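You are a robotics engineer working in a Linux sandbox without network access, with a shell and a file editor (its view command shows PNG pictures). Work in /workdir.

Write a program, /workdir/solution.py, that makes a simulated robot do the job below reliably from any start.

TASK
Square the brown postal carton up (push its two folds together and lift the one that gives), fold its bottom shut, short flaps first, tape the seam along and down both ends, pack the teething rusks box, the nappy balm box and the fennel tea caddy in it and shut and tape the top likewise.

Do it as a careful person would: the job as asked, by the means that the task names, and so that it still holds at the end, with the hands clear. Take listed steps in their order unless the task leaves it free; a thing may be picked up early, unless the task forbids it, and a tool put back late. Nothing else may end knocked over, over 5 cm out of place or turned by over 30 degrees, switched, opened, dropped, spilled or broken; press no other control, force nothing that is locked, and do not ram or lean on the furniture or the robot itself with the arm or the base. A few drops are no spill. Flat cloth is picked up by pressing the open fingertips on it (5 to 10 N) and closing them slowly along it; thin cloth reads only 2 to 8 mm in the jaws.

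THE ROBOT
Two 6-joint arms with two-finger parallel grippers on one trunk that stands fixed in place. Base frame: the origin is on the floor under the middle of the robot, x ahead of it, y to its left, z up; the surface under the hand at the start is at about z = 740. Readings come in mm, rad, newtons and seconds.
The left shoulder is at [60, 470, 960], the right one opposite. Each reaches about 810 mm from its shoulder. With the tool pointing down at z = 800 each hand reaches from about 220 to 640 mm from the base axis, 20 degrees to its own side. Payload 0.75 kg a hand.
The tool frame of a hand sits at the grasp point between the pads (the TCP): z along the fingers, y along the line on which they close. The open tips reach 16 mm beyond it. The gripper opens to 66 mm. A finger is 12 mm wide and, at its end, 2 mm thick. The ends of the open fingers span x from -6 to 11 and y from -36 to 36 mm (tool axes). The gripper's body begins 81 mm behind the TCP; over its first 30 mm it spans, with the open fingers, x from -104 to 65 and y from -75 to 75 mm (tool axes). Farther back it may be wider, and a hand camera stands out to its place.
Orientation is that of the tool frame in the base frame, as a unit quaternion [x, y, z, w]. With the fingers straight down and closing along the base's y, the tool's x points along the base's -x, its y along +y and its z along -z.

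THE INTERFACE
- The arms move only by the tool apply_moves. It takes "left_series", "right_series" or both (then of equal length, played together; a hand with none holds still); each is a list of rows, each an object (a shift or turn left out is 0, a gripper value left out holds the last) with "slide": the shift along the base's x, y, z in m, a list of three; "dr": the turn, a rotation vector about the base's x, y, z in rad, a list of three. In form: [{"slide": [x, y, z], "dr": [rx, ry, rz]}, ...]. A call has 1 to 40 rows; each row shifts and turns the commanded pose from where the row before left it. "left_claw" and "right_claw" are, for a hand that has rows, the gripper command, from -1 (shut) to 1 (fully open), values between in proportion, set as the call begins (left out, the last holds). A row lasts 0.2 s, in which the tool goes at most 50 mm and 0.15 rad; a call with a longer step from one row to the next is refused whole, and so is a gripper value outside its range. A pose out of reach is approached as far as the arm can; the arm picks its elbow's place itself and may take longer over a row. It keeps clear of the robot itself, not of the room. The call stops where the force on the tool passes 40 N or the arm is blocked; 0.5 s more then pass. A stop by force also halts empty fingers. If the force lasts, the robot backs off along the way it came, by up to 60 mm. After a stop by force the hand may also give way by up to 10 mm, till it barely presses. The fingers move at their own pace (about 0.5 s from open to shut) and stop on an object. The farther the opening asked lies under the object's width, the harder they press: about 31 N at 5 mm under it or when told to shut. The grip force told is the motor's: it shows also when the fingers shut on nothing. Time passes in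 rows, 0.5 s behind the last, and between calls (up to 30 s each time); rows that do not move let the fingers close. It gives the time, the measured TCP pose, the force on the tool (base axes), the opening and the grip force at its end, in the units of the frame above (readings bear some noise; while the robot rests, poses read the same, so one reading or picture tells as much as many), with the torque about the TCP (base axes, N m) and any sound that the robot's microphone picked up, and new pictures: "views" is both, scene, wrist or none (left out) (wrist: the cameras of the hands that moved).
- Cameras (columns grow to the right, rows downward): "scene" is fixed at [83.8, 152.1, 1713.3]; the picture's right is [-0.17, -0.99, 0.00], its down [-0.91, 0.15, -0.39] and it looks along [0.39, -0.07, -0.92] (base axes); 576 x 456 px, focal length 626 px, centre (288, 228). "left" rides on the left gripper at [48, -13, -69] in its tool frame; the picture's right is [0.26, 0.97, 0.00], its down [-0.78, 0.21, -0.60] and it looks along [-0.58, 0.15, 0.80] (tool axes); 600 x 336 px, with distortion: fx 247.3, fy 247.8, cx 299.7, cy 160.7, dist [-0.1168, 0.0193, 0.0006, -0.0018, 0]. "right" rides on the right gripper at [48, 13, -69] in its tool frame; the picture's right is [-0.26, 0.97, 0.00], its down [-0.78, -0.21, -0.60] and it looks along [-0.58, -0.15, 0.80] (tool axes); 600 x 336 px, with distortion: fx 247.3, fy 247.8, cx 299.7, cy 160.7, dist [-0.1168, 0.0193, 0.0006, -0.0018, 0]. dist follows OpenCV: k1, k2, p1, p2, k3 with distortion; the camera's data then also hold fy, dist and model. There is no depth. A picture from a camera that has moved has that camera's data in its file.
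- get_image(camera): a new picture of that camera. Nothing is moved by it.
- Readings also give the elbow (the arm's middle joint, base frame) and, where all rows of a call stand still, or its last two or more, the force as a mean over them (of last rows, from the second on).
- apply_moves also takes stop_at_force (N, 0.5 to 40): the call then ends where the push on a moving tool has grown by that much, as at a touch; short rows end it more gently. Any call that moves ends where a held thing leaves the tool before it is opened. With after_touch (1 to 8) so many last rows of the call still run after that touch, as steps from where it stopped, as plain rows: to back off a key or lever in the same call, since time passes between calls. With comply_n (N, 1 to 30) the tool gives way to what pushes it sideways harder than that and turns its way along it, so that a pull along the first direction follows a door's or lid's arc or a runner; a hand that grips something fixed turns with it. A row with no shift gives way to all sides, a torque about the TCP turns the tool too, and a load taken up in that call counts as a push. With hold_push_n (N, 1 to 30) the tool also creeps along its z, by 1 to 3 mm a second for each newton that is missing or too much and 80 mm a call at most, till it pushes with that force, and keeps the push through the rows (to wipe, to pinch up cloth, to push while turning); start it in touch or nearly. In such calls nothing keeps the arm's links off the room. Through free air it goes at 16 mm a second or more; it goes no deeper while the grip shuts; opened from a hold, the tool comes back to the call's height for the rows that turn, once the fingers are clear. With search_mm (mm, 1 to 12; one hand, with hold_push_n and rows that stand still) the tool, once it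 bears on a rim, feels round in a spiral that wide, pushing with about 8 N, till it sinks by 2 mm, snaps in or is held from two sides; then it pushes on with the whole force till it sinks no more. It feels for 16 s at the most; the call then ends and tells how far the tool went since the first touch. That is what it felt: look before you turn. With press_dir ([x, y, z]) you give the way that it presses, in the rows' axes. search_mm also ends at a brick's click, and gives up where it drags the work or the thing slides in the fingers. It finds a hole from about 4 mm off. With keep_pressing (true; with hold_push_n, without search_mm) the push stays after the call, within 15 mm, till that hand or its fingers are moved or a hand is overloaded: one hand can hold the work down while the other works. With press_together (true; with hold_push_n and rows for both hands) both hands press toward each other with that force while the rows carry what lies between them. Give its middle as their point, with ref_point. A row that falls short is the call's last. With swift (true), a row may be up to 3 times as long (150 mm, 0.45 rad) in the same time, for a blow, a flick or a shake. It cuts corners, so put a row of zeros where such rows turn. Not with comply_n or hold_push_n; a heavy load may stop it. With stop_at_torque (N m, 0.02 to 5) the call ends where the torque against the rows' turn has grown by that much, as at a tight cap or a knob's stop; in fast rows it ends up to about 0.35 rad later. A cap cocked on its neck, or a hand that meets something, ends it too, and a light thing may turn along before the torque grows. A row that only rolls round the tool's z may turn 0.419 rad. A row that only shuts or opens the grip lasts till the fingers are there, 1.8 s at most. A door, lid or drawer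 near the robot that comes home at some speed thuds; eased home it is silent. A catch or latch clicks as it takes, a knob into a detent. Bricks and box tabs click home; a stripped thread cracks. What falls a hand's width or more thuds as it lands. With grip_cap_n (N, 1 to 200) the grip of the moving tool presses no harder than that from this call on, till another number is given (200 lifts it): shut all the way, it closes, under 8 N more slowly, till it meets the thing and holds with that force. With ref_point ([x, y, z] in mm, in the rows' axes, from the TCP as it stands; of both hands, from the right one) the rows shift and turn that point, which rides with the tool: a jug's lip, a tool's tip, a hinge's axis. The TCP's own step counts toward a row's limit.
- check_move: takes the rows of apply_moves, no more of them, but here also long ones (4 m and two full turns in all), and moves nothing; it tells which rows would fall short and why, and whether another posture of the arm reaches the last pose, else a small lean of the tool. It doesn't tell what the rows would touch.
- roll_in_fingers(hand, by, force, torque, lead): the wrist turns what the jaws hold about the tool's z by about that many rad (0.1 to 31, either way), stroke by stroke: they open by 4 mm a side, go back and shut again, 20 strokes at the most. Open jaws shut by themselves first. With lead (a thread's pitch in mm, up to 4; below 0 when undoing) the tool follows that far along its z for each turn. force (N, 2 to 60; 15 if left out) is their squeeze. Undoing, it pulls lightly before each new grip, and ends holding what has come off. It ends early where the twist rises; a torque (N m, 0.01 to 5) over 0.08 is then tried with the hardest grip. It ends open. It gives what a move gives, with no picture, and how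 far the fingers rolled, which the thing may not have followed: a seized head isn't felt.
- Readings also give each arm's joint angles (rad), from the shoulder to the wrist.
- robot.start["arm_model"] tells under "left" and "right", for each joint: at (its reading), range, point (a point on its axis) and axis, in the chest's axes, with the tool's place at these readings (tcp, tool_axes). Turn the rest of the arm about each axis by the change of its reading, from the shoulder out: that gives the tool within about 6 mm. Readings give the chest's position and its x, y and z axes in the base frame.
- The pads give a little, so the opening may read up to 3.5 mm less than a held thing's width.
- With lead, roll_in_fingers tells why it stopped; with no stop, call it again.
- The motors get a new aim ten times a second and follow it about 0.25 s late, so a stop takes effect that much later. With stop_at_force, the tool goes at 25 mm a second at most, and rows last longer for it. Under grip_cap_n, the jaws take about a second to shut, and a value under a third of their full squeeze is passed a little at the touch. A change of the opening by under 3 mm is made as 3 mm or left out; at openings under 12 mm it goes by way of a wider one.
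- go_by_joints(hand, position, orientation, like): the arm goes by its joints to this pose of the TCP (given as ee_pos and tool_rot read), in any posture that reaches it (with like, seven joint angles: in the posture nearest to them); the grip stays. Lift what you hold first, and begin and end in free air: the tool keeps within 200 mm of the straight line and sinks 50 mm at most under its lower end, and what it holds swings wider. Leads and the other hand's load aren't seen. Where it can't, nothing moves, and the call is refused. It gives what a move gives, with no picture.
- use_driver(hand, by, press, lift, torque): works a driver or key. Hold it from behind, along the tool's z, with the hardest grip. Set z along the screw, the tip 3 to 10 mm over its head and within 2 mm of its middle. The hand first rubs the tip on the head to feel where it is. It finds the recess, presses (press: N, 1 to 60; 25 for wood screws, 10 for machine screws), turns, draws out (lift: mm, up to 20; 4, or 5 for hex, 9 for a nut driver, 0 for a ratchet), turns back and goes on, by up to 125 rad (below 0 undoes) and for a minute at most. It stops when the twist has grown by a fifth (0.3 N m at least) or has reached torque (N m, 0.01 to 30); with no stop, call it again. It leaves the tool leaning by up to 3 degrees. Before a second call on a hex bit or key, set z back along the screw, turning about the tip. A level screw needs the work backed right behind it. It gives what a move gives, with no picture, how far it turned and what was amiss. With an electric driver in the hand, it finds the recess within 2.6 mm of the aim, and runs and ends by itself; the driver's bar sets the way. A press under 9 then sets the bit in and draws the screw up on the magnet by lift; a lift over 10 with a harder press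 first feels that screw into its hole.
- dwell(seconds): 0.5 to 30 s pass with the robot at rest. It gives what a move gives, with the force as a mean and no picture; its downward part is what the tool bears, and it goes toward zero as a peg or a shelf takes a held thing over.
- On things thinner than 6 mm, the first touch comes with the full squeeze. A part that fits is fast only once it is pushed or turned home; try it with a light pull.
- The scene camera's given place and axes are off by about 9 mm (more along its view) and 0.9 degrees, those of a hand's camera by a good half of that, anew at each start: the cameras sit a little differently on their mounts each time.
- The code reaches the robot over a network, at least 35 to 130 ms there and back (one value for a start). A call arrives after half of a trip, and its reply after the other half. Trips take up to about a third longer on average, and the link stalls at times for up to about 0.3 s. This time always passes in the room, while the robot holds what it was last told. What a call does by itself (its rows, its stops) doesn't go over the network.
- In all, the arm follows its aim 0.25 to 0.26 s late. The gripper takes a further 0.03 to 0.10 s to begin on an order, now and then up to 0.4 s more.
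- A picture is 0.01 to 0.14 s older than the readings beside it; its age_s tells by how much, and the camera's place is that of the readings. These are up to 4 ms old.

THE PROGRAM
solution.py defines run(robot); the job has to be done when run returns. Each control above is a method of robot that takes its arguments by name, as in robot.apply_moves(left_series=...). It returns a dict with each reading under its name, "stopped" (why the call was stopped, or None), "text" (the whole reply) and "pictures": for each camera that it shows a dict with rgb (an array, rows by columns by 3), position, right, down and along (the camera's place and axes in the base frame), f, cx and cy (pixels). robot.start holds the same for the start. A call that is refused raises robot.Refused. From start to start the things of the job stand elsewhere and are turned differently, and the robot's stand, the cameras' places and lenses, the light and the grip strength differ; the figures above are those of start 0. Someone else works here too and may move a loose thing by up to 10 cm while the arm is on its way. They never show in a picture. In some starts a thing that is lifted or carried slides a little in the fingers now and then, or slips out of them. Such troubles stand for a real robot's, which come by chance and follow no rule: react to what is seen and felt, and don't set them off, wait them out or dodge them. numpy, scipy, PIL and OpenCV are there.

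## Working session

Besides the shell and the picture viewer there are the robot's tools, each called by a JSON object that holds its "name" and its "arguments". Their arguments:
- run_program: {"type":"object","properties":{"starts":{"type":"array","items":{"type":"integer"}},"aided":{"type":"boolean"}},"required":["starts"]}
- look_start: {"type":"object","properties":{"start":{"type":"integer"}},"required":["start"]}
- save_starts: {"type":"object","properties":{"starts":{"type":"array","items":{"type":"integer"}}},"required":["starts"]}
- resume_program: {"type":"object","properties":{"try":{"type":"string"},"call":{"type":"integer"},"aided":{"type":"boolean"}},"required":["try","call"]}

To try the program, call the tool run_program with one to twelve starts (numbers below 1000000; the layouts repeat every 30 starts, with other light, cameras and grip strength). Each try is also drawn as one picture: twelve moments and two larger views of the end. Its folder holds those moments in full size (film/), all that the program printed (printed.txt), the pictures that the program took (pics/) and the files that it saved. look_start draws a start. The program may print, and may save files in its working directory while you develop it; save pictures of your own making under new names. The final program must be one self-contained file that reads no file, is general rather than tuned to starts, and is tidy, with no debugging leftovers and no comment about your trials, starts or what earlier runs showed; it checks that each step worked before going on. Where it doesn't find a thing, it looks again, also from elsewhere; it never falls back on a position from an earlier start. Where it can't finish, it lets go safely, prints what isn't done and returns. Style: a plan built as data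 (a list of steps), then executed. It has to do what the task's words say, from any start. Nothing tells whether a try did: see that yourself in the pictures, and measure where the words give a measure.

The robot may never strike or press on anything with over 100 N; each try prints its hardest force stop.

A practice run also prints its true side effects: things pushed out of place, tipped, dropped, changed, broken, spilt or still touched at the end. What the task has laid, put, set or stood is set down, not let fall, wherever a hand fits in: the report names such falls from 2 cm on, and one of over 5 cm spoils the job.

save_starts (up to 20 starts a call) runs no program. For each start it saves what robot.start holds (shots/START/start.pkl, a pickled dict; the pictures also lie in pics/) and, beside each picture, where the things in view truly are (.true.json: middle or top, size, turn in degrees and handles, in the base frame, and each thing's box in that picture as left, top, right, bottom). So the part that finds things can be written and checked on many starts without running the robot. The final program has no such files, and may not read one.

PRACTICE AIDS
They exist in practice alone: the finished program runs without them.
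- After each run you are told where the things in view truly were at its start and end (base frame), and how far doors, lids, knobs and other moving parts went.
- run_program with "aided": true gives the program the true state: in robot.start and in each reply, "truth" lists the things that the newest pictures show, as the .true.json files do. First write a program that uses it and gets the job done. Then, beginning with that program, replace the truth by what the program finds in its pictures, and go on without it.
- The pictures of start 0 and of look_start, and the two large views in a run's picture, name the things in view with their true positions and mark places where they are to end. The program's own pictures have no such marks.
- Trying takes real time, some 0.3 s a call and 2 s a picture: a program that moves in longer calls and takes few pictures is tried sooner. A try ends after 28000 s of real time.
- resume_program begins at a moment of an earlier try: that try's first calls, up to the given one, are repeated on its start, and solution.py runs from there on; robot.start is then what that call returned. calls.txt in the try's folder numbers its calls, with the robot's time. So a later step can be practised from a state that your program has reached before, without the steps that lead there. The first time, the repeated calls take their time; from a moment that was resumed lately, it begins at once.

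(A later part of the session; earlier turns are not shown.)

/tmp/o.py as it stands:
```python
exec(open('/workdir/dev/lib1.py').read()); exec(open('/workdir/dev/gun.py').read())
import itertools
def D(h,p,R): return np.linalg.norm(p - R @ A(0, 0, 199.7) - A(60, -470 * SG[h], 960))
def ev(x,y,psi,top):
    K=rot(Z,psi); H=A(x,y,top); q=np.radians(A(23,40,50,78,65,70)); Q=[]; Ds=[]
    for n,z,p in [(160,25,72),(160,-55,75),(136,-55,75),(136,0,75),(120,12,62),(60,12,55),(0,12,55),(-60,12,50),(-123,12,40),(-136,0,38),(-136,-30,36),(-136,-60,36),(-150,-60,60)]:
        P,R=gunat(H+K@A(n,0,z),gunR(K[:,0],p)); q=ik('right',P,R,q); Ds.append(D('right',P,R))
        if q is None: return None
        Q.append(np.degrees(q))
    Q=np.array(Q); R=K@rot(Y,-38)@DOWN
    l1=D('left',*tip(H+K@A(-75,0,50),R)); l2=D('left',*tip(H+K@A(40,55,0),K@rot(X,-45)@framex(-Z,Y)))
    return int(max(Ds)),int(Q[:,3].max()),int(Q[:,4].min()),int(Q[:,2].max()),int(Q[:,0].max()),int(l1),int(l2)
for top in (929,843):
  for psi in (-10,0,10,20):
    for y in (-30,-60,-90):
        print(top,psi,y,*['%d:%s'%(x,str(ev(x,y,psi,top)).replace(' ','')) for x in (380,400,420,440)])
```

```bash
cd /workdir; cat dev/f/e_eyes.py; cat dev/f/d_models.py
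```

```text
# ---------------------------------------------------------------- looking

# What the robot learns about itself from its pictures, with how far each number may be off at first: the scene
# camera's error, and for each hand its joints' offsets and its camera's error in the tool's axes.
SCENE = slice(0, 6)
JOINTS = {"left": slice(6, 12), "right": slice(18, 24)}
MOUNT = {"left": slice(12, 18), "right": slice(24, 30)}
FIRST_DOUBT = np.r_[0.8, 0.8, 0.8, 9, 9, 15, [0.6, 0.5, 0.5, 1.5, 1.5, 1.5, 0.4, 0.4, 0.4, 1, 1, 1] * 2]
# How far a camera may be off beyond that in any one picture.
SCENE_DOUBT, HAND_DOUBT = np.repeat([0.03, 0.4], 3), np.repeat([0.25, 0.8], 3)

Model = namedtuple("Model", "parts guess sigma handicap", defaults=[0])


class Eyes:
    """The three cameras, and what is known of how they and the arms truly sit."""

    def __init__(self, robot, arms):
        self.robot, self.arms = robot, arms
        self.whites = {}
        self.errors, self.cov = np.zeros(30), np.diag(FIRST_DOUBT ** 2)

    def picture(self, camera):
        return self.robot.get_image(camera=camera)["pictures"][camera]

    def calibrate(self):
        """From over the table: each hand camera's mount by its open fingers, and each camera's tint by the table."""
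        self.whites["scene"] = View(self.picture("scene")).white
        for name, hand in self.arms.hands.items():
            view = View(self.picture(name))
            self.whites[name] = view.white
            view.into(inverted(hand.reading), ZERO)
            view.blind = place(fingers(hand.opening, 31, 60, 2, "robot"), *BASE[:2])
            tips = place(fingers(hand.opening, 0, 35), *BASE[:2])
            self.errors[MOUNT[name]] = fit({0: view}, lambda x: tips, np.zeros(6), np.diag([0.1] * 3 + [36] * 3)).x

    def view(self, camera):
        """A new picture. Its `links` tell how its camera's error hangs on the robot's errors."""
        view = View(self.picture(camera), self.whites[camera])
        view.blind = [part for name, hand in self.arms.hands.items() if name != camera for part in arm_parts(hand)]
        view.links = np.zeros((6, 30))
        if camera in HANDS:
            hand = self.arms.hands[camera]
            view.into(inverted(hand.reading), ZERO)
            view.correct(self.errors[MOUNT[camera]])
            view.into(hand.pose, hand.pose.position)
            view.blind += place(fingers(hand.opening, -1, 80, 1.5, "robot"), *hand.pose[:2])
            jacobian = forward(camera, hand.joints).jacobian
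            view.links[:, JOINTS[camera]] = np.r_[jacobian[3:], np.radians(1000 * jacobian[:3])]
            view.links[:, MOUNT[camera]] = np.kron(np.eye(2), hand.pose.axes)
            view.doubt = HAND_DOUBT
        else:
            view.correct(self.errors[SCENE])
            view.links[:, SCENE] = np.eye(6)
            view.doubt = SCENE_DOUBT
        return view

    def locate(self, views, models, finalists=1, least=0.5):
        """Fits the models to the first view and the best few to all views, and learns from where the cameras turn out
        to be with the best one. Gives that model's index and parameters, which the cameras' errors follow, or None if
        less than the share `least` of its outline is found."""
        count = len(models[0].guess)
        places = {count + 6 * k: view for k, view in enumerate(views)}
        links = np.vstack([np.zeros((count, 30))] + [view.links for view in views])
        guesses = [np.r_[model.guess, np.zeros(6 * len(views))] for model in models]
        covs = [links @ self.cov @ links.T + np.diag(np.hstack([model.sigma] + [view.doubt for view in views]) ** 2)
                for model in models]
        fits = [fit({count: views[0]}, model.parts, *prior) for model, *prior in zip(models, guesses, covs)]

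        def merit(index):
            return fits[index].score - models[index].handicap

        best = sorted(range(len(models)), key=merit)[-finalists:]
        for index in best if views[1:] else ():
            found = fits[index]
            for k in list(places)[1:]:
                found = fit({k: places[k]}, models[index].parts, found.x, found.cov)
            fits[index] = fit(places, models[index].parts, guesses[index], covs[index], found.x)
        index = max(best, key=merit)
        found, guess, cov = fits[index], guesses[index], covs[index]
        if np.sort(found.found)[len(views) // 2] < least:
            return None
        gain = self.cov @ links.T @ np.linalg.pinv(cov)
        self.errors = self.errors + gain @ (found.x - guess)
        self.cov = mix(self.cov - gain @ (cov - found.cov) @ gain.T, np.diag(FIRST_DOUBT ** 2), 0.004)
        for name, hand in self.arms.hands.items():
            hand.correct(np.radians(self.errors[JOINTS[name]]))
        return index, found.x

    def carton(self, expected, cameras):
        """The carton, taken to be about as in one of the expected states, or shifted from there."""
        def model(carton):
            flat, lying, shut = carton.opening < 6, carton.stance == "lying", min(carton.left, carton.right) > 80
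            return Model(lambda x: Carton(carton.stance, *x[:8]).parts(), carton[1:],
                         [15, 15, 4, 0.5 if flat else 6 if lying else 2] + [0 if lying or shut else 8] * 4,
                         0 if carton == expected[0] else 2 if carton in expected else 5)

        views = [self.view(camera) for camera in ("scene", *cameras)]
        guesses = [*expected, *(search(views[0], carton, "kraft", 160, range(-35, 36, 7)) for carton in expected)]
        found = self.locate(views, [model(carton) for carton in guesses], len(expected))
        check(found, "the carton isn't to be seen as expected")
        return Carton(guesses[found[0]].stance, *found[1][:8])

    def thing(self, camera, expected, reach, least=0.5):
        """A thing that rests as one of the expected, about there or up to `reach` away; None if it isn't seen."""
        def model(thing):
            return Model(lambda x: Thing(*thing[:-3], *x[:3]).parts(), thing[-3:], [8, 8, 6 if period else 0])

        view, period = self.view(camera), expected[0].period
        turns = np.array_split(range(-period // 2, period // 2 + 1, 10), 1 + period // 180)
        guesses = [*expected, *(search(view, thing, thing.colour, far, some)
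                                for thing in expected for some in turns for far in (25, reach))]
        found = self.locate([view], [model(thing) for thing in guesses], least=least)
        if found:
            (x, y, yaw), before = found[1][:3], expected[0].yaw
            return guesses[found[0]]._replace(x=x, y=y, yaw=before + wrap(yaw - before, period or 360))

    def held_gun(self, carton, slip):
        """The gun in the right hand, the carton under it, and the gun's `slip`: its turn and shift in the fingers."""
        hand = self.arms.right.pose

        def gun(x):
            axes = from_rotvec(np.radians(x[9:12])) @ hand.axes @ GUN_GRIP.axes.T @ from_rotvec(np.radians(x[3:6]))
            return Pose(hand.position + x[12:15] + axes @ (x[6:9] - GUN_GRIP.position), axes)

        def shut(x):
            return Carton(carton.stance, *x[:3], carton.opening, 89.5, 89.5, 92, 92)

        def parts(x):
            return place(GUN.solids, *gun(x)[:2]) + shut(x).parts()

        models = [Model(parts, np.r_[carton[1:4], slip + [0, 0, turn, 0, 0, 0]], [3, 3, 1, 1, 1, 4, 3, 0.7, 2])
                  for turn in range(-18, 19, 6)]
        models.append(Model(parts, np.r_[carton[1:4], slip], [3, 3, 1, 2, 6, 6, 10, 1, 8], 4))
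        found = self.locate([self.view(camera) for camera in ("right", "scene", "left")], models)
        check(found, "the tape gun isn't to be seen in the hand")
        return gun(found[1]), shut(found[1]), found[1][3:9]

    def colour_at(self, camera, colour, *groups):
        """For each group of points: how like the colour the picture is at those that it shows."""
        view, likes = self.view(camera), []
        for points in groups:
            depth = np.linalg.norm(points - view.eye, axis=1)
            pixels = view.project(points)
            seen = view.inside(pixels) & (cast(view.blind, view.eye, (points - view.eye) / depth[:, None])[0] > depth)
            likes.append(np.where(seen, view.read(view.likeness(colour), pixels), np.nan))
        return likes
# ---------------------------------------------------------------- what the things look like

def fingers(opening, first, last, margin=0.0, colour="dark"):
    """Both fingers in the tool's axes, from `first` to `last` mm behind their tips."""
    def section(side, back):
        inner, outer = opening / 2 - 0.15 + 0.06 * back, opening / 2 + 1.25 + 0.4 * back
        return rectangle((-1.4 - 0.28 * back - margin, 8.5 + 0.217 * back + margin),
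                         (side * (inner - margin), side * (outer + margin)))
    return [Solid(section(side, last), 16 - last, 16 - first, colour, section(side, first)) for side in (1, -1)]


# Half the carton's length and width between the middles of its walls, half its walls' heights, and its flaps' length.
LONG, WIDE, LONG_WALL, SHORT_WALL, FLAP = 121.75, 86.75, 50.5, 47.0, 86.0
LONG_PANELS = (block((-120, 120), (-LONG_WALL, LONG_WALL), (0, 3.5), "kraft"),
               block((-119, 119), (0, FLAP), (-1.75, 1.75), "kraft"), LONG_WALL)
SHORT_PANELS = (block((-85, 85), (-SHORT_WALL, SHORT_WALL), (0, 3.5), "kraft"),
                block((-82, 82), (0, FLAP), (-1.75, 1.75), "kraft"), SHORT_WALL)


# For each way that the carton rests: the height of its middle (lying: of its lower wall), its axes, and the angles of
# the flaps at the end that isn't being worked on.
STANCES = {
    "lying": (3.8, np.eye(3), (0, 0, 0, 0)),
    "inverted": (136.5, rot(X, 90), (0, 0, 0, 0)),
    "on end": (123.5, rot(Y, -90) @ rot(X, 90), (90, 90, 92, 92)),
    "upright": (52.25, rot(X, 90), (90, 90, 92, 92)),
}


class Carton(namedtuple("Carton", "stance x y yaw opening left right near far", defaults=[89, 0, 0, 0, 0])):
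    """`opening` is the angle between the walls (2 flat, 90 square). The last four are the angles by which the long
    (left, right) and the short (near, far) flaps of the end that is being worked on are folded in."""

    def frame(self):
        """At the middle: x along a long wall, y along the folds, z across."""
        height, tilt, _ = STANCES[self.stance]
        axes = rot(Z, self.yaw) @ tilt
        rise = 85 * axes @ vec(cosd(self.opening), 0, sind(self.opening)) if self.stance == "lying" else 0
        return Pose(vec(self.x, self.y, TABLE + height) + rise, axes)

    def site(self):
        """The frame to work in. Lying: on the table under the lower wall. Standing: x along the seam, y to its left,
        z up from the hinges of the upper short flaps."""
        if self.stance == "lying":
            return Pose(vec(self.x, self.y, TABLE), rot(Z, self.yaw))
        return within(self.frame(), Pose(SHORT_WALL * Y, rot(X, -90)))

    def parts(self):
        middle, axes, _ = self.frame()
        slant = vec(cosd(self.opening), 0, sind(self.opening))
        across = np.cross(Y, slant)
        walls = ((LONG_PANELS, -85 * slant, -Z), (LONG_PANELS, 85 * slant, Z),
                 (SHORT_PANELS, -120 * X, -across), (SHORT_PANELS, 120 * X, across))
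        parts = []
        for ((wall, flap, height), centre, out), *angles in zip(walls, STANCES[self.stance][2], self[-4:]):
            parts.append(Part(middle + axes @ centre, axes @ axes_zy(out, Y), wall))
            for end, angle in zip((-Y, Y), angles):
                turned = axes_zy(out * cosd(angle) + end * sind(angle), end * cosd(angle) - out * sind(angle))
                parts.append(Part(middle + axes @ (centre + 1.75 * out + height * end), axes @ turned, flap))
        return parts


class Thing(namedtuple("Thing", "name solids colour level period roll pitch x y yaw", defaults=[0] * 5)):
    """Something to pick up. It is found by `colour`, has its origin at the height `level`, and looks the same
    again after a turn by `period` (0: by any angle). `roll` and `pitch` tell which way up it rests."""

    def site(self):
        return Pose(vec(self.x, self.y, self.level), rot(Z, self.yaw))

    def tilt(self):
        return Pose(ZERO, rot(Y, self.pitch) @ rot(X, self.roll))

    def parts(self):
        return place(self.solids, *within(self.site(), self.tilt())[:2])


RUSKS = Thing("teething rusks box", [block((-52.5, 52.5), (-23, 23), (0, 69.5)),
                                     block((-52.5, 52.5), (-23, 23), (69.5, 70), "yellow")],
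              "yellow", 744, 180, yaw=-90)
BALM = Thing("nappy balm box", [block((-55, 55), (-20, 20), (0, 32), "blue"),
                                block((-55, 55), (-20, -8), (32, 34), "blue"),
                                block((-55, 55), (-8, 20), (32, 34))], "blue", 744, 180, yaw=-90)
CADDY = Thing("fennel tea caddy", [drum(0, 0, 26.5, (0, 66), "green"),
                                   drum(0, 0, 26.5, (66, 72))], "green", 744, 0, yaw=-90)


def gun_solids(roller_colour):
    """The tape gun's axes: x from the handle to the nose, y from the roller's side to the roll's, z along the roll."""
    return [bar((-153.5, -24.3), (-28.2, -7.6), (-16.5, 16.5), 5, "red"), drum(34, 9.4, 53, (-23.9, 24.3), "orange"),
            drum(34, 9.4, 36.5, (-24.2, 24.6), "red"), drum(141.5, -51, 11.8, (-25, 23.2), roller_colour),
            Solid([(-32, -31), (65, -39), (70, 25), (-32, 25)], -28.5, -26, ""),
            Solid([(65, -39), (146, -56), (151, -42), (70, 25)], -28.5, -26, "")]


# The gun lies on its plate. Once it has fallen, it may also lie plate up, or stand on its roll and its handle's end;
# the tape then covers the roller, and glare can hide the handle's colour.
GUN = Thing("tape gun", gun_solids("dark"), "red", 769, 360)
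GUN_RESTS = [GUN, GUN._replace(level=768, roll=180, pitch=-2),
             *(Thing(GUN.name, gun_solids("orange"), colour, 789, 360, -90, -21) for colour in ("red", "orange"))]
GUN_GRIP = Pose(vec(-44, -17.5, 2), rot(Y, -12) @ DOWN)

HAND_BODY = [block((-38, 26), (-80, 80), (-112, -76), "robot"), block((-40, 32), (-42, 42), (-235, -105), "robot"),
             block((20, 74), (-30, 30), (-104, -66), "robot"), block((-110, -35), (-28, 28), (-165, -82), "robot")]
ARM_LINK = block((-45, 45), (-45, 45), (-40, 340), "robot")


def arm_parts(hand):
    """Rough, generous shapes of an arm: what lies behind them can't be seen."""
    arm = forward(hand.name, hand.joints)
    parts = place(HAND_BODY + fingers(hand.opening, -2, 92, 4, "robot"), arm.position, arm.axes)
    for first, last in ((shoulder(hand.name), arm.elbow), (arm.elbow, arm.wrist)):
        parts.append(Part(first, axes_zy(last - first, np.cross(Z, last - first)), ARM_LINK))
    return parts
```

```bash
cd /workdir; cat dev/f/c_see.py
```

```text
# ---------------------------------------------------------------- fitting models to pictures

# Log colour ratios (red to green, green to blue) against the table's, and how far off that hue a pixel may be.
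TINTS = {
    "kraft": ((0.17, 0.245), 0.35),
    "red": ((0.75, 0.06), 0.25),
    "orange": ((0.32, 0.47), 0.25),
    "yellow": ((0.14, 0.72), 0.2),
    "green": ((-0.21, 0.33), 0.35),
    "blue": ((-0.25, -0.27), 0.35),
}


class Solid:
    """A convex body from a polygon at height z0 up to a like one at z1. Its colour is a name or "" for any."""

    def __init__(self, polygon, z0, z1, colour, top=None):
        count = len(polygon)
        low = np.c_[polygon, np.full(count, z0)]
        high = np.c_[polygon if top is None else top, np.full(count, z1)]
        self.colour = colour
        self.corners = np.r_[low, high].astype(float)
        self.middle = self.corners.mean(0)
        sides = np.cross(np.roll(low, -1, 0) - low, high - low)
        sides = sides / np.linalg.norm(sides, axis=1)[:, None] * np.sign(((low - self.middle) * sides).sum(1))[:, None]
        self.normals = np.r_[sides, [-Z, Z]]
        self.offsets = np.r_[(low * sides).sum(1), -z0, z1]
        i = np.arange(count)
        j = (i + 1) % count
        # An edge is given by its two corners and its two faces.
        self.edges = np.r_[np.c_[i, j, i, 0 * i + count], np.c_[i + count, j + count, i, 0 * i + count + 1],
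                           np.c_[j, j + count, i, j]]
        bent = (self.normals[self.edges[:, 2]] * self.normals[self.edges[:, 3]]).sum(1) < 0.5
        self.creased = bent & (np.ptp(self.corners, axis=0).min() > 8) & (colour != "dark")


Part = namedtuple("Part", "origin axes solid")


def rectangle(x, y):
    return [(x[0], y[0]), (x[1], y[0]), (x[1], y[1]), (x[0], y[1])]


def block(x, y, z, colour=""):
    return Solid(rectangle(x, y), *z, colour)


def drum(x, y, radius, z, colour=""):
    return Solid([(x + radius * cosd(a), y + radius * sind(a)) for a in range(0, 360, 12)], *z, colour)


def bar(x, y, z, radius, colour=""):
    """A block whose edges along x are rounded."""
    solid = Solid([(np.clip(999 * cosd(a), y[0] + radius, y[1] - radius) + radius * cosd(a),
                    np.clip(999 * sind(a), z[0] + radius, z[1] - radius) + radius * sind(a))
                   for a in range(15, 360, 30)], *x, colour)
    solid.corners, solid.normals = np.roll(solid.corners, 1, 1), np.roll(solid.normals, 1, 1)
    solid.middle = solid.corners.mean(0)
    return solid


def place(solids, origin, axes):
    return [Part(origin, axes, solid) for solid in solids]


def cast(parts, eye, rays):
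    """For each ray from the eye: the distance to the first part, that part's index (-1: none) and its normal there."""
    reach = np.full(len(rays), np.inf)
    which = np.full(len(rays), -1)
    normal = np.zeros((len(rays), 3))
    for k, (origin, axes, solid) in enumerate(parts):
        normals = solid.normals @ axes.T
        slope = rays @ normals.T
        t = (solid.offsets - normals @ (eye - origin)) / np.where(np.abs(slope) < 1e-9, 1e-9, slope)
        enter = np.where(slope < 0, t, -np.inf)
        first = enter.max(1)
        hit = (first < np.where(slope >= 0, t, np.inf).min(1)) & (first > 0) & (first < reach)
        reach[hit], which[hit], normal[hit] = first[hit], k, normals[enter.argmax(1)[hit]]
    return reach, which, normal


class View:
    """An undistorted picture with its camera. A camera's error is six numbers: a turn about `pivot` and a shift.
    `blind` lists the parts that hide something."""

    def __init__(self, picture, white=None):
        self.K = vec([picture["f"], 0, picture["cx"]], [0, picture.get("fy", picture["f"]), picture["cy"]], [0, 0, 1])
        self.rgb = np.ascontiguousarray(picture["rgb"])
        if picture.get("dist") is not None:
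            self.rgb = cv2.undistort(self.rgb, self.K, vec(*picture["dist"]))
        self.size = vec(*self.rgb.shape[1::-1])
        self.eye = self.pivot = vec(*picture["position"])
        self.axes = Rotation.from_matrix(np.c_[picture["right"], picture["down"], picture["along"]]).as_matrix()
        self.blind = []
        self.maps = {}
        logs = np.log(cv2.GaussianBlur(self.rgb.astype(np.float32), (0, 0), 0.7) + 6)
        self.light, self.warm, self.sunny = logs.mean(2), logs[..., 0] - logs[..., 1], logs[..., 1] - logs[..., 2]
        self.white = self.table_tint() if white is None else white
        self.warm -= self.white[0]
        self.sunny -= self.white[1]

    def table_tint(self):
        """The commonest tint among the brighter parts of the table top."""
        pixels = self.project(vec(*[(x, y, TABLE) for x in range(220, 640, 8) for y in range(-560, 500, 8)]))
        pixels = pixels[self.inside(pixels)]
        light = self.read(self.light, pixels)
        tints = np.c_[self.read(self.warm, pixels), self.read(self.sunny, pixels)][light >= np.median(light)]
        seed = tints[np.argsort(tints.sum(1))[len(tints) // 5]]
        for _ in range(4):
            seed = np.median(tints[np.linalg.norm(tints - seed, axis=1) < 0.08], axis=0)
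        return seed

    def camera(self, error=None):
        if error is None:
            return self.eye, self.axes
        turn = from_rotvec(np.radians(error[:3]))
        return self.pivot + turn @ (self.eye - self.pivot) + error[3:], turn @ self.axes

    def correct(self, error):
        self.eye, self.axes = self.camera(error)

    def into(self, frame, pivot):
        self.eye, self.axes, _ = within(frame, Pose(self.eye, self.axes))
        self.pivot = pivot

    def project(self, points, error=None):
        eye, axes = self.camera(error)
        seen = (points - eye) @ axes @ self.K.T
        return seen[..., :2] / np.maximum(seen[..., 2:], 1e-3)

    def rays(self, pixels, error=None):
        rays = np.c_[pixels, np.ones(len(pixels))] @ np.linalg.inv(self.K).T @ self.camera(error)[1].T
        return rays / np.linalg.norm(rays, axis=1)[:, None]

    def inside(self, pixels):
        return ((pixels > 3) & (pixels < self.size - 4)).all(-1)

    @staticmethod
    def read(image, pixels):
        grid = pixels.astype(np.float32).reshape(-1, pixels.shape[-2], 2)
        values = cv2.remap(image, grid[..., 0], grid[..., 1], cv2.INTER_LINEAR, borderMode=cv2.BORDER_REPLICATE)
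        return values.reshape(pixels.shape[:-1])

    def likeness(self, colour):
        """How much each pixel looks like that colour, from 0 to 1."""
        if colour == "dark":
            return -1.5 * self.light
        if colour not in self.maps:
            (a, b), wide = TINTS[colour]
            along = (self.warm * a + self.sunny * b) / (a * a + b * b)
            aside = np.abs(self.warm * b - self.sunny * a) / (a * a + b * b)
            like = ramp(along, 0, 1) * ramp(aside, 2 * wide, wide) * (ramp(along, 2.8, 2) if colour == "kraft" else 1)
            self.maps[colour] = like.astype(np.float32)
        return self.maps[colour]


def corners_of(parts):
    return np.concatenate([origin + solid.corners @ axes.T for origin, axes, solid in parts])


Outline = namedtuple("Outline", "ends share normal colour")


def points_on(parts, ends, share):
    corners = corners_of(parts)
    return corners[ends[:, 0]] + (corners[ends[:, 1]] - corners[ends[:, 0]]) * share[:, None]


def outline(view, parts, error, spacing):
    """Points on the visible edges: the edge's corners, how far along it, the outward normal in the picture, and the
    colour that ends there ("" where only the shading changes)."""
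    eye = view.camera(error)[0]
    edges, first = [], 0
    for k, (origin, axes, solid) in enumerate(parts):
        facing = solid.normals @ (axes.T @ (eye - origin)) > solid.offsets
        one, other = facing[solid.edges[:, 2]], facing[solid.edges[:, 3]]
        rows = np.c_[solid.edges[:, :2] + first, np.full(len(one), k), one != other]
        edges.append(rows[(one != other) | (one & other & solid.creased)])
        first += len(solid.corners)
    edges = np.concatenate(edges)
    a, b = corners_of(parts)[edges[:, :2].T]
    sight = eye - (a + b) / 2
    length = np.linalg.norm(np.cross(b - a, sight), axis=1) / (sight ** 2).sum(1) * view.K[0, 0]
    counts = np.minimum(60, length / spacing + 0.6).astype(int)
    share = np.concatenate([(np.arange(count) + 0.5) / max(count, 1) for count in counts])
    edges = np.repeat(edges, counts, axis=0)
    ends, index, rim = edges[:, :2], edges[:, 2], edges[:, 3] > 0

    points = points_on(parts, ends, share)
    pixels = view.project(points, error)
    along = view.project(points_on(parts, ends, share + 0.01), error) - pixels
    normal = np.c_[along[:, 1], -along[:, 0]] / (np.linalg.norm(along, axis=1)[:, None] + 1e-9)
    middles = np.array([origin + axes @ solid.middle for origin, axes, solid in parts])
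    inward = view.project(points + 0.02 * (middles[index] - points), error) - pixels
    normal *= np.where((inward * normal).sum(1) > 0, -1, 1)[:, None]

    everything = parts + view.blind
    depth = np.linalg.norm(points - eye, axis=1)
    visible = view.inside(pixels) & (cast(everything, eye, (points - eye) / depth[:, None])[0] > depth - 1)
    beside = np.clip(5 * view.K[0, 0] / depth, 2, 5)[:, None] * normal
    behind, which, far_normal = cast(everything, eye, view.rays(pixels + beside, error))
    near_normal = cast(parts, eye, view.rays(pixels - beside, error))[2]
    colours = np.array([part.solid.colour for part in everything] + ["none"])
    differs = colours[which] != colours[index]
    shaded = (np.abs(behind - depth) > 25) | ((far_normal * near_normal).sum(1) < 0.8)
    keep = visible & (which < len(parts)) & (differs | shaded)
    return Outline(ends[keep], share[keep], normal[keep], np.where(rim & differs, colours[index], "")[keep])


def steps_near(view, pixels, normal, colours, reach):
    """The four clearest steps in the picture along each normal: how many pixels away, and how clear (0 to 1)."""
    offsets = np.arange(-reach - 2, reach + 2.1, 0.5)
    tangent = np.c_[-normal[:, 1], normal[:, 0]]

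    def fall(image, k):
        line = pixels[k, None] + offsets[:, None] * normal[k, None]
        profile = sum(view.read(image, line + aside * tangent[k, None]) for aside in (-2, 0, 2)) / 3
        return profile[:, :-4] - profile[:, 4:]

    steep = np.zeros((len(pixels), len(offsets) - 4))
    for colour in set(colours):
        k = colours == colour
        if colour:
            steep[k] = fall(view.likeness(colour), k) / 0.25
        else:
            steep[k] = np.sqrt(sum(fall(image, k) ** 2 for image in (view.light, view.warm, view.sunny))) / 0.09
    before, here, after = steep[:, :-2], steep[:, 1:-1], steep[:, 2:]
    peaks = np.where((here > before) & (here >= after) & (here > 0.2), here, 0)
    best = np.argsort(-peaks, 1)[:, :4]
    before, here, after, peaks = (np.take_along_axis(v, best, 1) for v in (before, here, after, peaks))
    between = 0.25 * np.clip((before - after) / np.minimum(before - 2 * here + after, -1e-6), -1, 1)
    return offsets[3:-3][best] + between, peaks ** 2 / (1 + peaks ** 2)


Fit = namedtuple("Fit", "x cov found score")


def fit(views, model, guess, cov, start=None):
    """Moves a model's parameters, known with this covariance, until its edges lie on those in the pictures.

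    model(x) gives the parts, and `views` maps the place in x of each camera's error to its view. The result has the
    parameters, their covariance, the share of the outline that was found in each view, and a score to compare by."""
    variances, directions = np.linalg.eigh(cov)
    root = (directions * np.sqrt(np.abs(variances)))[:, variances > 1e-8]
    strayed = np.linalg.pinv(root) @ ((guess if start is None else start) - guess)
    random, count = np.random.default_rng(0), len(strayed)
    for farthest, tries, spacing in ((45, 120, 8), (10, 10, 5), (4, 1, 5))[0 if start is None else 1:]:
        x = guess + root @ strayed
        parts, nudged = model(x), [(near, model(near)) for near in x + 0.05 * root.T]
        rows = []
        for k, view in views.items():
            ends, share, normal, colours = outline(view, parts, x[k:k + 6], spacing)
            if len(ends):
                pixels = view.project(points_on(parts, ends, share), x[k:k + 6])
                shifted = vec(*[view.project(points_on(other, ends, share), near[k:k + 6]) for near, other in nudged])
                slopes = ((shifted - pixels) * normal).sum(2).T / 0.05
                reach = np.clip(2.5 * np.sqrt((slopes ** 2).sum(1).mean()), 4, farthest)
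                rows.append((slopes, *steps_near(view, pixels, normal, colours, reach), np.full(len(ends), reach),
                             (colours != "") | ((colours != "").mean() < 0.25), np.full(len(ends), k)))
        if not rows:
            return Fit(guess, cov, np.zeros(len(views)), 0.0)
        slopes, steps, clear, reach, rim, source = map(np.concatenate, zip(*rows))
        weight = np.where(rim, 1, 0.5) / 6
        products = (slopes[:, :, None] * slopes[:, None]).reshape(len(slopes), -1)
        moves = random.normal(size=(tries, count))
        moves *= np.minimum(1, 0.6 * reach.max() / np.sqrt(((moves @ slopes.T) ** 2).mean(1) + 1e-9))[:, None]
        moves[0] = 0
        for width in np.geomspace(max(1.5, reach.max() / 4), 1.2, 12):
            miss = steps - (moves @ slopes.T)[..., None]
            pull = clear * np.exp(-0.5 * (miss / width) ** 2)
            support = pull.sum(2)
            pull *= (weight / (support + 0.2) / width ** 2)[..., None]
            curvature = (pull.sum(2) @ products).reshape(tries, count, -1) + np.eye(count)
            moves += np.linalg.solve(curvature, ((pull * miss).sum(2) @ slopes - strayed - moves)[..., None])[..., 0]
        scores = np.log1p(support / 0.2) @ weight - 0.5 * ((strayed + moves) ** 2).sum(1)
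        best = np.argmax(scores)
        strayed = strayed + moves[best]
    found = vec(*[(support[best] > 0.15)[on].sum() / max(12, on.sum()) for on in (rim & (source == k) for k in views)])
    score = scores[best] - 0.8 * weight.sum()
    return Fit(guess + root @ strayed, root @ np.linalg.inv(curvature[best]) @ root.T, found, score)


def search(view, thing, colour, reach, turns):
    """The thing, shifted by up to `reach` and turned by one of `turns` to where its colour fits the picture best."""
    corners = corners_of([part for part in thing.parts() if part.solid.colour == colour])
    middle = vec(thing.x, thing.y, corners[:, 2].mean())
    radius = 1.3 * np.linalg.norm(corners - middle, axis=1).max()
    step = radius / 24
    offsets = step * np.arange(-24 - int(reach / step), 25 + int(reach / step))
    plane = middle + np.stack(np.meshgrid(offsets, offsets, [0], indexing="ij"), -1).reshape(-1, 3)
    rays = (plane - view.eye) / np.linalg.norm(plane - view.eye, axis=1)[:, None]
    pixels, shape = view.project(plane), (len(offsets), -1)
    seen = (view.inside(pixels) & (cast(view.blind, view.eye, rays)[1] < 0)).reshape(shape).astype(np.float32)
    like = seen * view.read(view.likeness(colour), pixels.reshape(*shape, 2))
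    central = rays[np.abs(plane - middle).max(1) < 24.5 * step]

    def mean(mask):
        total, count = (cv2.matchTemplate(image, mask, cv2.TM_CCORR) for image in (like, seen))
        return total / (count + 0.15 * mask.sum() + 1e-6)

    finds = []
    for turn in turns:
        turned = thing._replace(yaw=thing.yaw + turn)
        parts = turned.parts()
        coloured = vec(*[part.solid.colour == colour for part in parts], False)
        mask = coloured[cast(parts, view.eye, central)[1]].reshape(49, 49).astype(np.float32)
        score = mean(mask) - mean(cv2.dilate(mask, np.ones((7, 7))) - mask)
        shift = offsets[24 + np.array(np.unravel_index(score.argmax(), score.shape))]
        finds.append((score.max(), turned._replace(x=thing.x + shift[0], y=thing.y + shift[1])))
    return max(finds, key=lambda find: find[0])[1]
```

```bash
cd /workdir; grep -n "^T\|Trying\|After" runs/123_start183/log.txt | cut -c1-220 | head -60; cat dev/o.py
```

```text
68:TROUBLE the tape gun's handle isn't in the fingers
87:TROUBLE stopped in row 4 (right hand): the force on the tool passed its limit at 54 N (the readings are from after the stop); the commanded pose is now the measured one
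102:TROUBLE stopped in row 4 (right hand): the force on the tool passed its limit at 45 N (the readings are from after the stop); the commanded pose is now the measured one
121:TROUBLE stopped in row 4 (right hand): the force on the tool passed its limit at 40 N (the readings are from after the stop); the commanded pose is now the measured one
# offline replay of recorded looks
import glob, sys, os
CFG = dict(truth='', dump=0)
for f in sorted(glob.glob('/workdir/dev/f/*.py')) + ['/workdir/dev/ov.py']: exec(compile(open(f).read(), f, 'exec'))
Eyes.carton, Eyes.thing, Hand.aims, Eyes.colour_at = _carton, _thing, _aims, _col
if _held: Eyes.held_gun = _held
def cases(run):
    L = []
    with open(glob.glob('/workdir/runs/%s*' % run)[0] + '/cases.pkl', 'rb') as f:
        while True:
            try: L.append(pickle.load(f))
            except EOFError: return L
def eyes_of(c, **over):
    class R: start = c['readings']
    e = Eyes.__new__(Eyes); e.arms = Arms(R); e.__dict__.update(fancy(c['eyes'])); e.__dict__.update(over)
    for n, h in e.arms.hands.items(): h.correct(np.radians(e.errors[JOINTS[n]]))
    e.picture = lambda cam: {**c['pics'][cam], 'rgb': cv2.imdecode(c['pics'][cam]['rgb'], 1)}
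    return e
def draw(view, parts, err=None, sc=1., crop=None, text='', more=None):
    im = cv2.resize(view.rgb[..., ::-1], None, fx=sc, fy=sc, interpolation=cv2.INTER_CUBIC if sc > 1 else cv2.INTER_AREA); px = np.zeros((0, 2))
    for P, colr in ((more, (0, 0, 255)), (parts, None)):
        if not P: continue
        ends, share, n, col = outline(view, P, err, 3)
        px = (view.project(points_on(P, ends, share), err) + .5) * sc - .5
        for p, e in zip(px, col): cv2.circle(im, tuple(np.round(p * 16).astype(int).tolist()), 8, colr or ((0, 255, 0) if e else (255, 255, 0)), -1, cv2.LINE_AA, 4)
    if crop:
        c = np.clip((px.max(0) + px.min(0)) / 2 if len(px) else 0 * view.size, vec(*crop) / 2, vec(*im.shape[1::-1]) - vec(*crop) / 2).astype(int); im = im[c[1] - crop[1] // 2:c[1] + crop[1] // 2, c[0] - crop[0] // 2:c[0] + crop[0] // 2].copy()
    cv2.putText(im, str(text), (3, 12), 0, .45, (0, 255, 255), 1); return im
def sheet(ims, cols, name='a'):
    H = max(i.shape[0] for i in ims); W = max(i.shape[1] for i in ims); S = np.zeros((H * ((len(ims) + cols - 1) // cols), W * cols, 3), np.uint8)
    for k, i in enumerate(ims): S[k // cols * H:k // cols * H + i.shape[0], k % cols * W:k % cols * W + i.shape[1]] = i
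    cv2.imwrite('/workdir/pics/%s.png' % name, S)
```

```bash
cd /workdir; cat runs/123_start183/log.txt | cut -c1-230 | sed -n 20,90p
```

```text
===== 4 spread_long_flaps call 93 t206
99 carton 3 inverted [350 -10 89 90 0 0 1 -1] err [-4.2 -1.3 0.2] [0 -1 -1 -1 -1] 1.0s
107 carton 1 inverted [351 -11 89 90 -13 -13 1 -1] err [-3.7 -0.8 -0.1] [0 1 -1 -1 -2] 0.3s
===== 5 fold_bottom_short_flaps call 107 t228
113 carton 3 inverted [351 -11 89 90 -13 -13 1 -1] err [-4.5 -1.1 0.2] [0 1 1 -1 -1] 1.1s
121 carton 3 inverted [349 -12 89 90 -12 -13 96 96] err [-3.2 -1. -0.1] [-1 0 1 -1 -1] 1.1s
===== 6 slide call 121 t270
127 carton 3 inverted [349 -12 89 90 -12 -13 96 96] err [-2.3 -1. 0.4] [0 -2 0 -1 0] 1.1s
133 carton 1 inverted [388 -68 11 92 -13 -12 95 96] err [-3.4 -2. -0.1] [-1 4 0 -8 4] 0.4s
===== 7 fold_bottom_long_flaps call 133 t294
138 carton 3 inverted [388 -68 11 92 -13 -12 95 96] err [-3.2 -0.7 0.4] [0 0 0 -9 3] 1.0s
===== 8 hold_shut call 140 t311
151 carton 2 inverted [388 -70 10 92 90 90 95 96] err [-1.8 -0.7 0.3] [-1 0 0 -3 -4] 2.5s
===== 9 tape_seam call 151 t341
154 tape gun [459 -416 31] err [0.8 1.3 -0.1]
157 tape gun [459 -416 31] err [-1. 1.7 0.1]
159 tape gun [459 -416 31] err [-1.5 1.5 0.2]
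161 tape gun [459 -416 31] err [-1. 1.6 0.3]
168 T [160 50 56] (0, 0) > [153 -102 53] p58 e [1 -11 2] M0.2 w22 D508
172 T [160 40 56] > [158 15 35] p58 e [0 -12 3] M0.1 w22 D520
176 T [158 -44 58] > [161 9 -49] p59 e [-38 -13 -9] M0.1 w22 D498
180 T [150 -46 58] > [181 11 -39] p54 e [-1 -12 2] M0.2 w22 D500
184 T [135 -46 77] (-3, 0) > [136 12 -45] p76 e [-2 5 -2] M-0.6 w22 D548
188 T [135 -46 78] (-4, 0) > [135 3 -44] p76 e [-1 5 -2] M-0.7 w23 D550
192 T [135 -46 79] (-5, 0) > [136 -8 -44] p76 e [-1 5 -3] M-0.7 w23 D553
196 T [135 -46 80] (-6, 0) > [136 -11 -45] p76 e [-1 5 -3] M-0.8 w24 D557
200 T [135 -46 81] (-7, 0) > [135 -11 -46] p77 e [0 4 -3] M-0.8 w25 D559
204 T [135 -46 82] (-8, 0) > [136 -12 -45] p77 e [0 6 -3] M-0.8 w26 D561 rip
208 T [135 -28 82] (-8.8, 0) > [135 -11 -29] p76 e [-1 5 -3] M-0.7 w27 D565 rip
212 T [135 -6 80] (-8.8, 0) > [136 -11 -6] p74 e [-1 5 -1] M-0.4 w27 D558
216 T [135 -6 80] (-10.3, 0) > [136 -9 -6] p73 e [-1 4 -1] M-0.9 w29 D557 rip
217 HEARD snap
220 T [132 20 66] > [143 -35 13] p63 e [0 14 0] M0.3 w22 D493 snap
224 T [108 20 66] > [120 -20 14] p63 e [2 8 1] M0.2 w22 D483
228 T [102 11 66] (-1.5, -8) > [110 -11 11] p59 e [1 5 1] M-0.4 w23 D481 rip
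232 T [78 11 66] (-1.5, -8) > [110 -10 10] p54 e [0 2 2] M-0.6 w25 D460
239 T [48 11 66] (-1.5, -8) > [82 -10 10] p53 e [2 1 1] M-0.6 w25 D436 rip, rip
243 T [18 11 66] (-1.5, -8) > [52 -4 10] p53 e [1 2 0] M-0.6 w25 D411 rip
247 T [-12 11 66] (-1.5, -8) > [23 -1 10] p52 e [2 0 1] M-0.6 w26 D384 rip
251 T [-42 11 66] (-1.5, -8) > [-8 -1 9] p52 e [2 2 1] M-0.6 w26 D356 rip, rip
255 T [-72 11 66] (-1.5, -8) > [-36 -1 9] p52 e [0 3 1] M-0.6 w26 D331 rip
259 T [-102 11 66] (-1.5, -8) > [-67 -4 10] p52 e [0 4 0] M-0.5 w26 D306 rip, rip
263 T [-132 11 66] (-1.5, -8) > [-94 -3 10] p52 e [-1 2 1] M-0.5 w26 D281 rip
267 T [-147 11 66] (-1.5, -8) > [-112 -3 9] p52 e [0 2 3] M-0.6 w26 D268 rip
272 T [-143 8 28] > [-149 -3 -14] p33 e [0 4 5] M0.3 w23 D158
276 T [-142 -11 28] > [-140 -4 -15] p30 e [-1 -2 4] M0.3 w23 D167
280 T [-135 -11 28] (6, 0) > [-139 -9 -41] p41 e [1 3 4] M0.7 w28 D181
284 T [-135 -11 28] (7.5, 0) > [-139 -10 -46] p43 e [0 2 3] M0.8 w29 D191
TROUBLE the tape gun's handle isn't in the fingers
287 HEARD snap
290 STOP stopped in row 12 (right hand): the held thing left the tool; the commanded pose is now th
300 carton 3 inverted [387 -66 10 92 90 90 95 97] err [-0.6 -2.6 0.7] [0 -1 0 -3 -5] 5.5s
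303 carton 3 inverted [387 -66 10 92 90 90 95 97] err [-0.4 -2.8 0.7] [0 -1 0 -3 -5] 4.4s
306 carton 3 inverted [387 -66 10 92 90 90 95 97] err [-0.2 -2.6 0.7] [0 -1 0 -3 -5] 4.1s
309 carton 3 inverted [387 -66 10 92 90 90 95 97] err [-0.1 -2.5 0.7] [0 -1 0 -3 -5] 4.3s
312 carton 3 inverted [387 -66 10 92 90 90 95 97] err [0. -2.3 0.7] [0 -1 0 -3 -5] 4.3s
===== 7 fold_bottom_long_flaps call 312 t577
317 carton 3 inverted [387 -66 10 92 90 90 95 97] err [-1.9 -0.3 0.7] [0 -1 0 -3 -5] 1.0s
===== 8 hold_shut call 319 t619
330 carton 2 inverted [387 -68 10 92 90 90 95 96] err [0.4 -0.1 0.8] [0 0 0 -3 -4] 2.6s
===== 9 tape_seam call 330 t649
333 tape gun [449 -205 14] err [1. 1.2 1.5] roll 180 180 (176, 767.0, 761.0)
336 tape gun [449 -205 14] err [-204.5 -19.6 -177.8]
339 tape gun [449 -205 14] UNSEEN
343 tape gun [449 -205 14] err [2. 1.7 1.3]
346 tape gun [449 -205 14] err [0.4 2. 0.8]
347 STOP stopped in row 4 (right hand): the force on the tool passed its limit at 54 N (the reading
TROUBLE stopped in row 4 (right hand): the force on the tool passed its limit at 54 N (the readings are from after the stop); the commanded pose is now the measured one
358 carton 3 inverted [392 -62 11 92 90 90 95 96] err [-1.2 -1. 0.7] [0 0 0 -3 -4] 5.4s
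361 carton 3 inverted [392 -62 11 92 90 90 95 96] err [-1. -0.8 0.7] [0 0 0 -3 -4] 4.4s
364 carton 3 inverted [392 -62 11 92 90 90 95 96] err [-0.9 -0.8 0.7] [0 0 0 -3 -4] 4.5s
```

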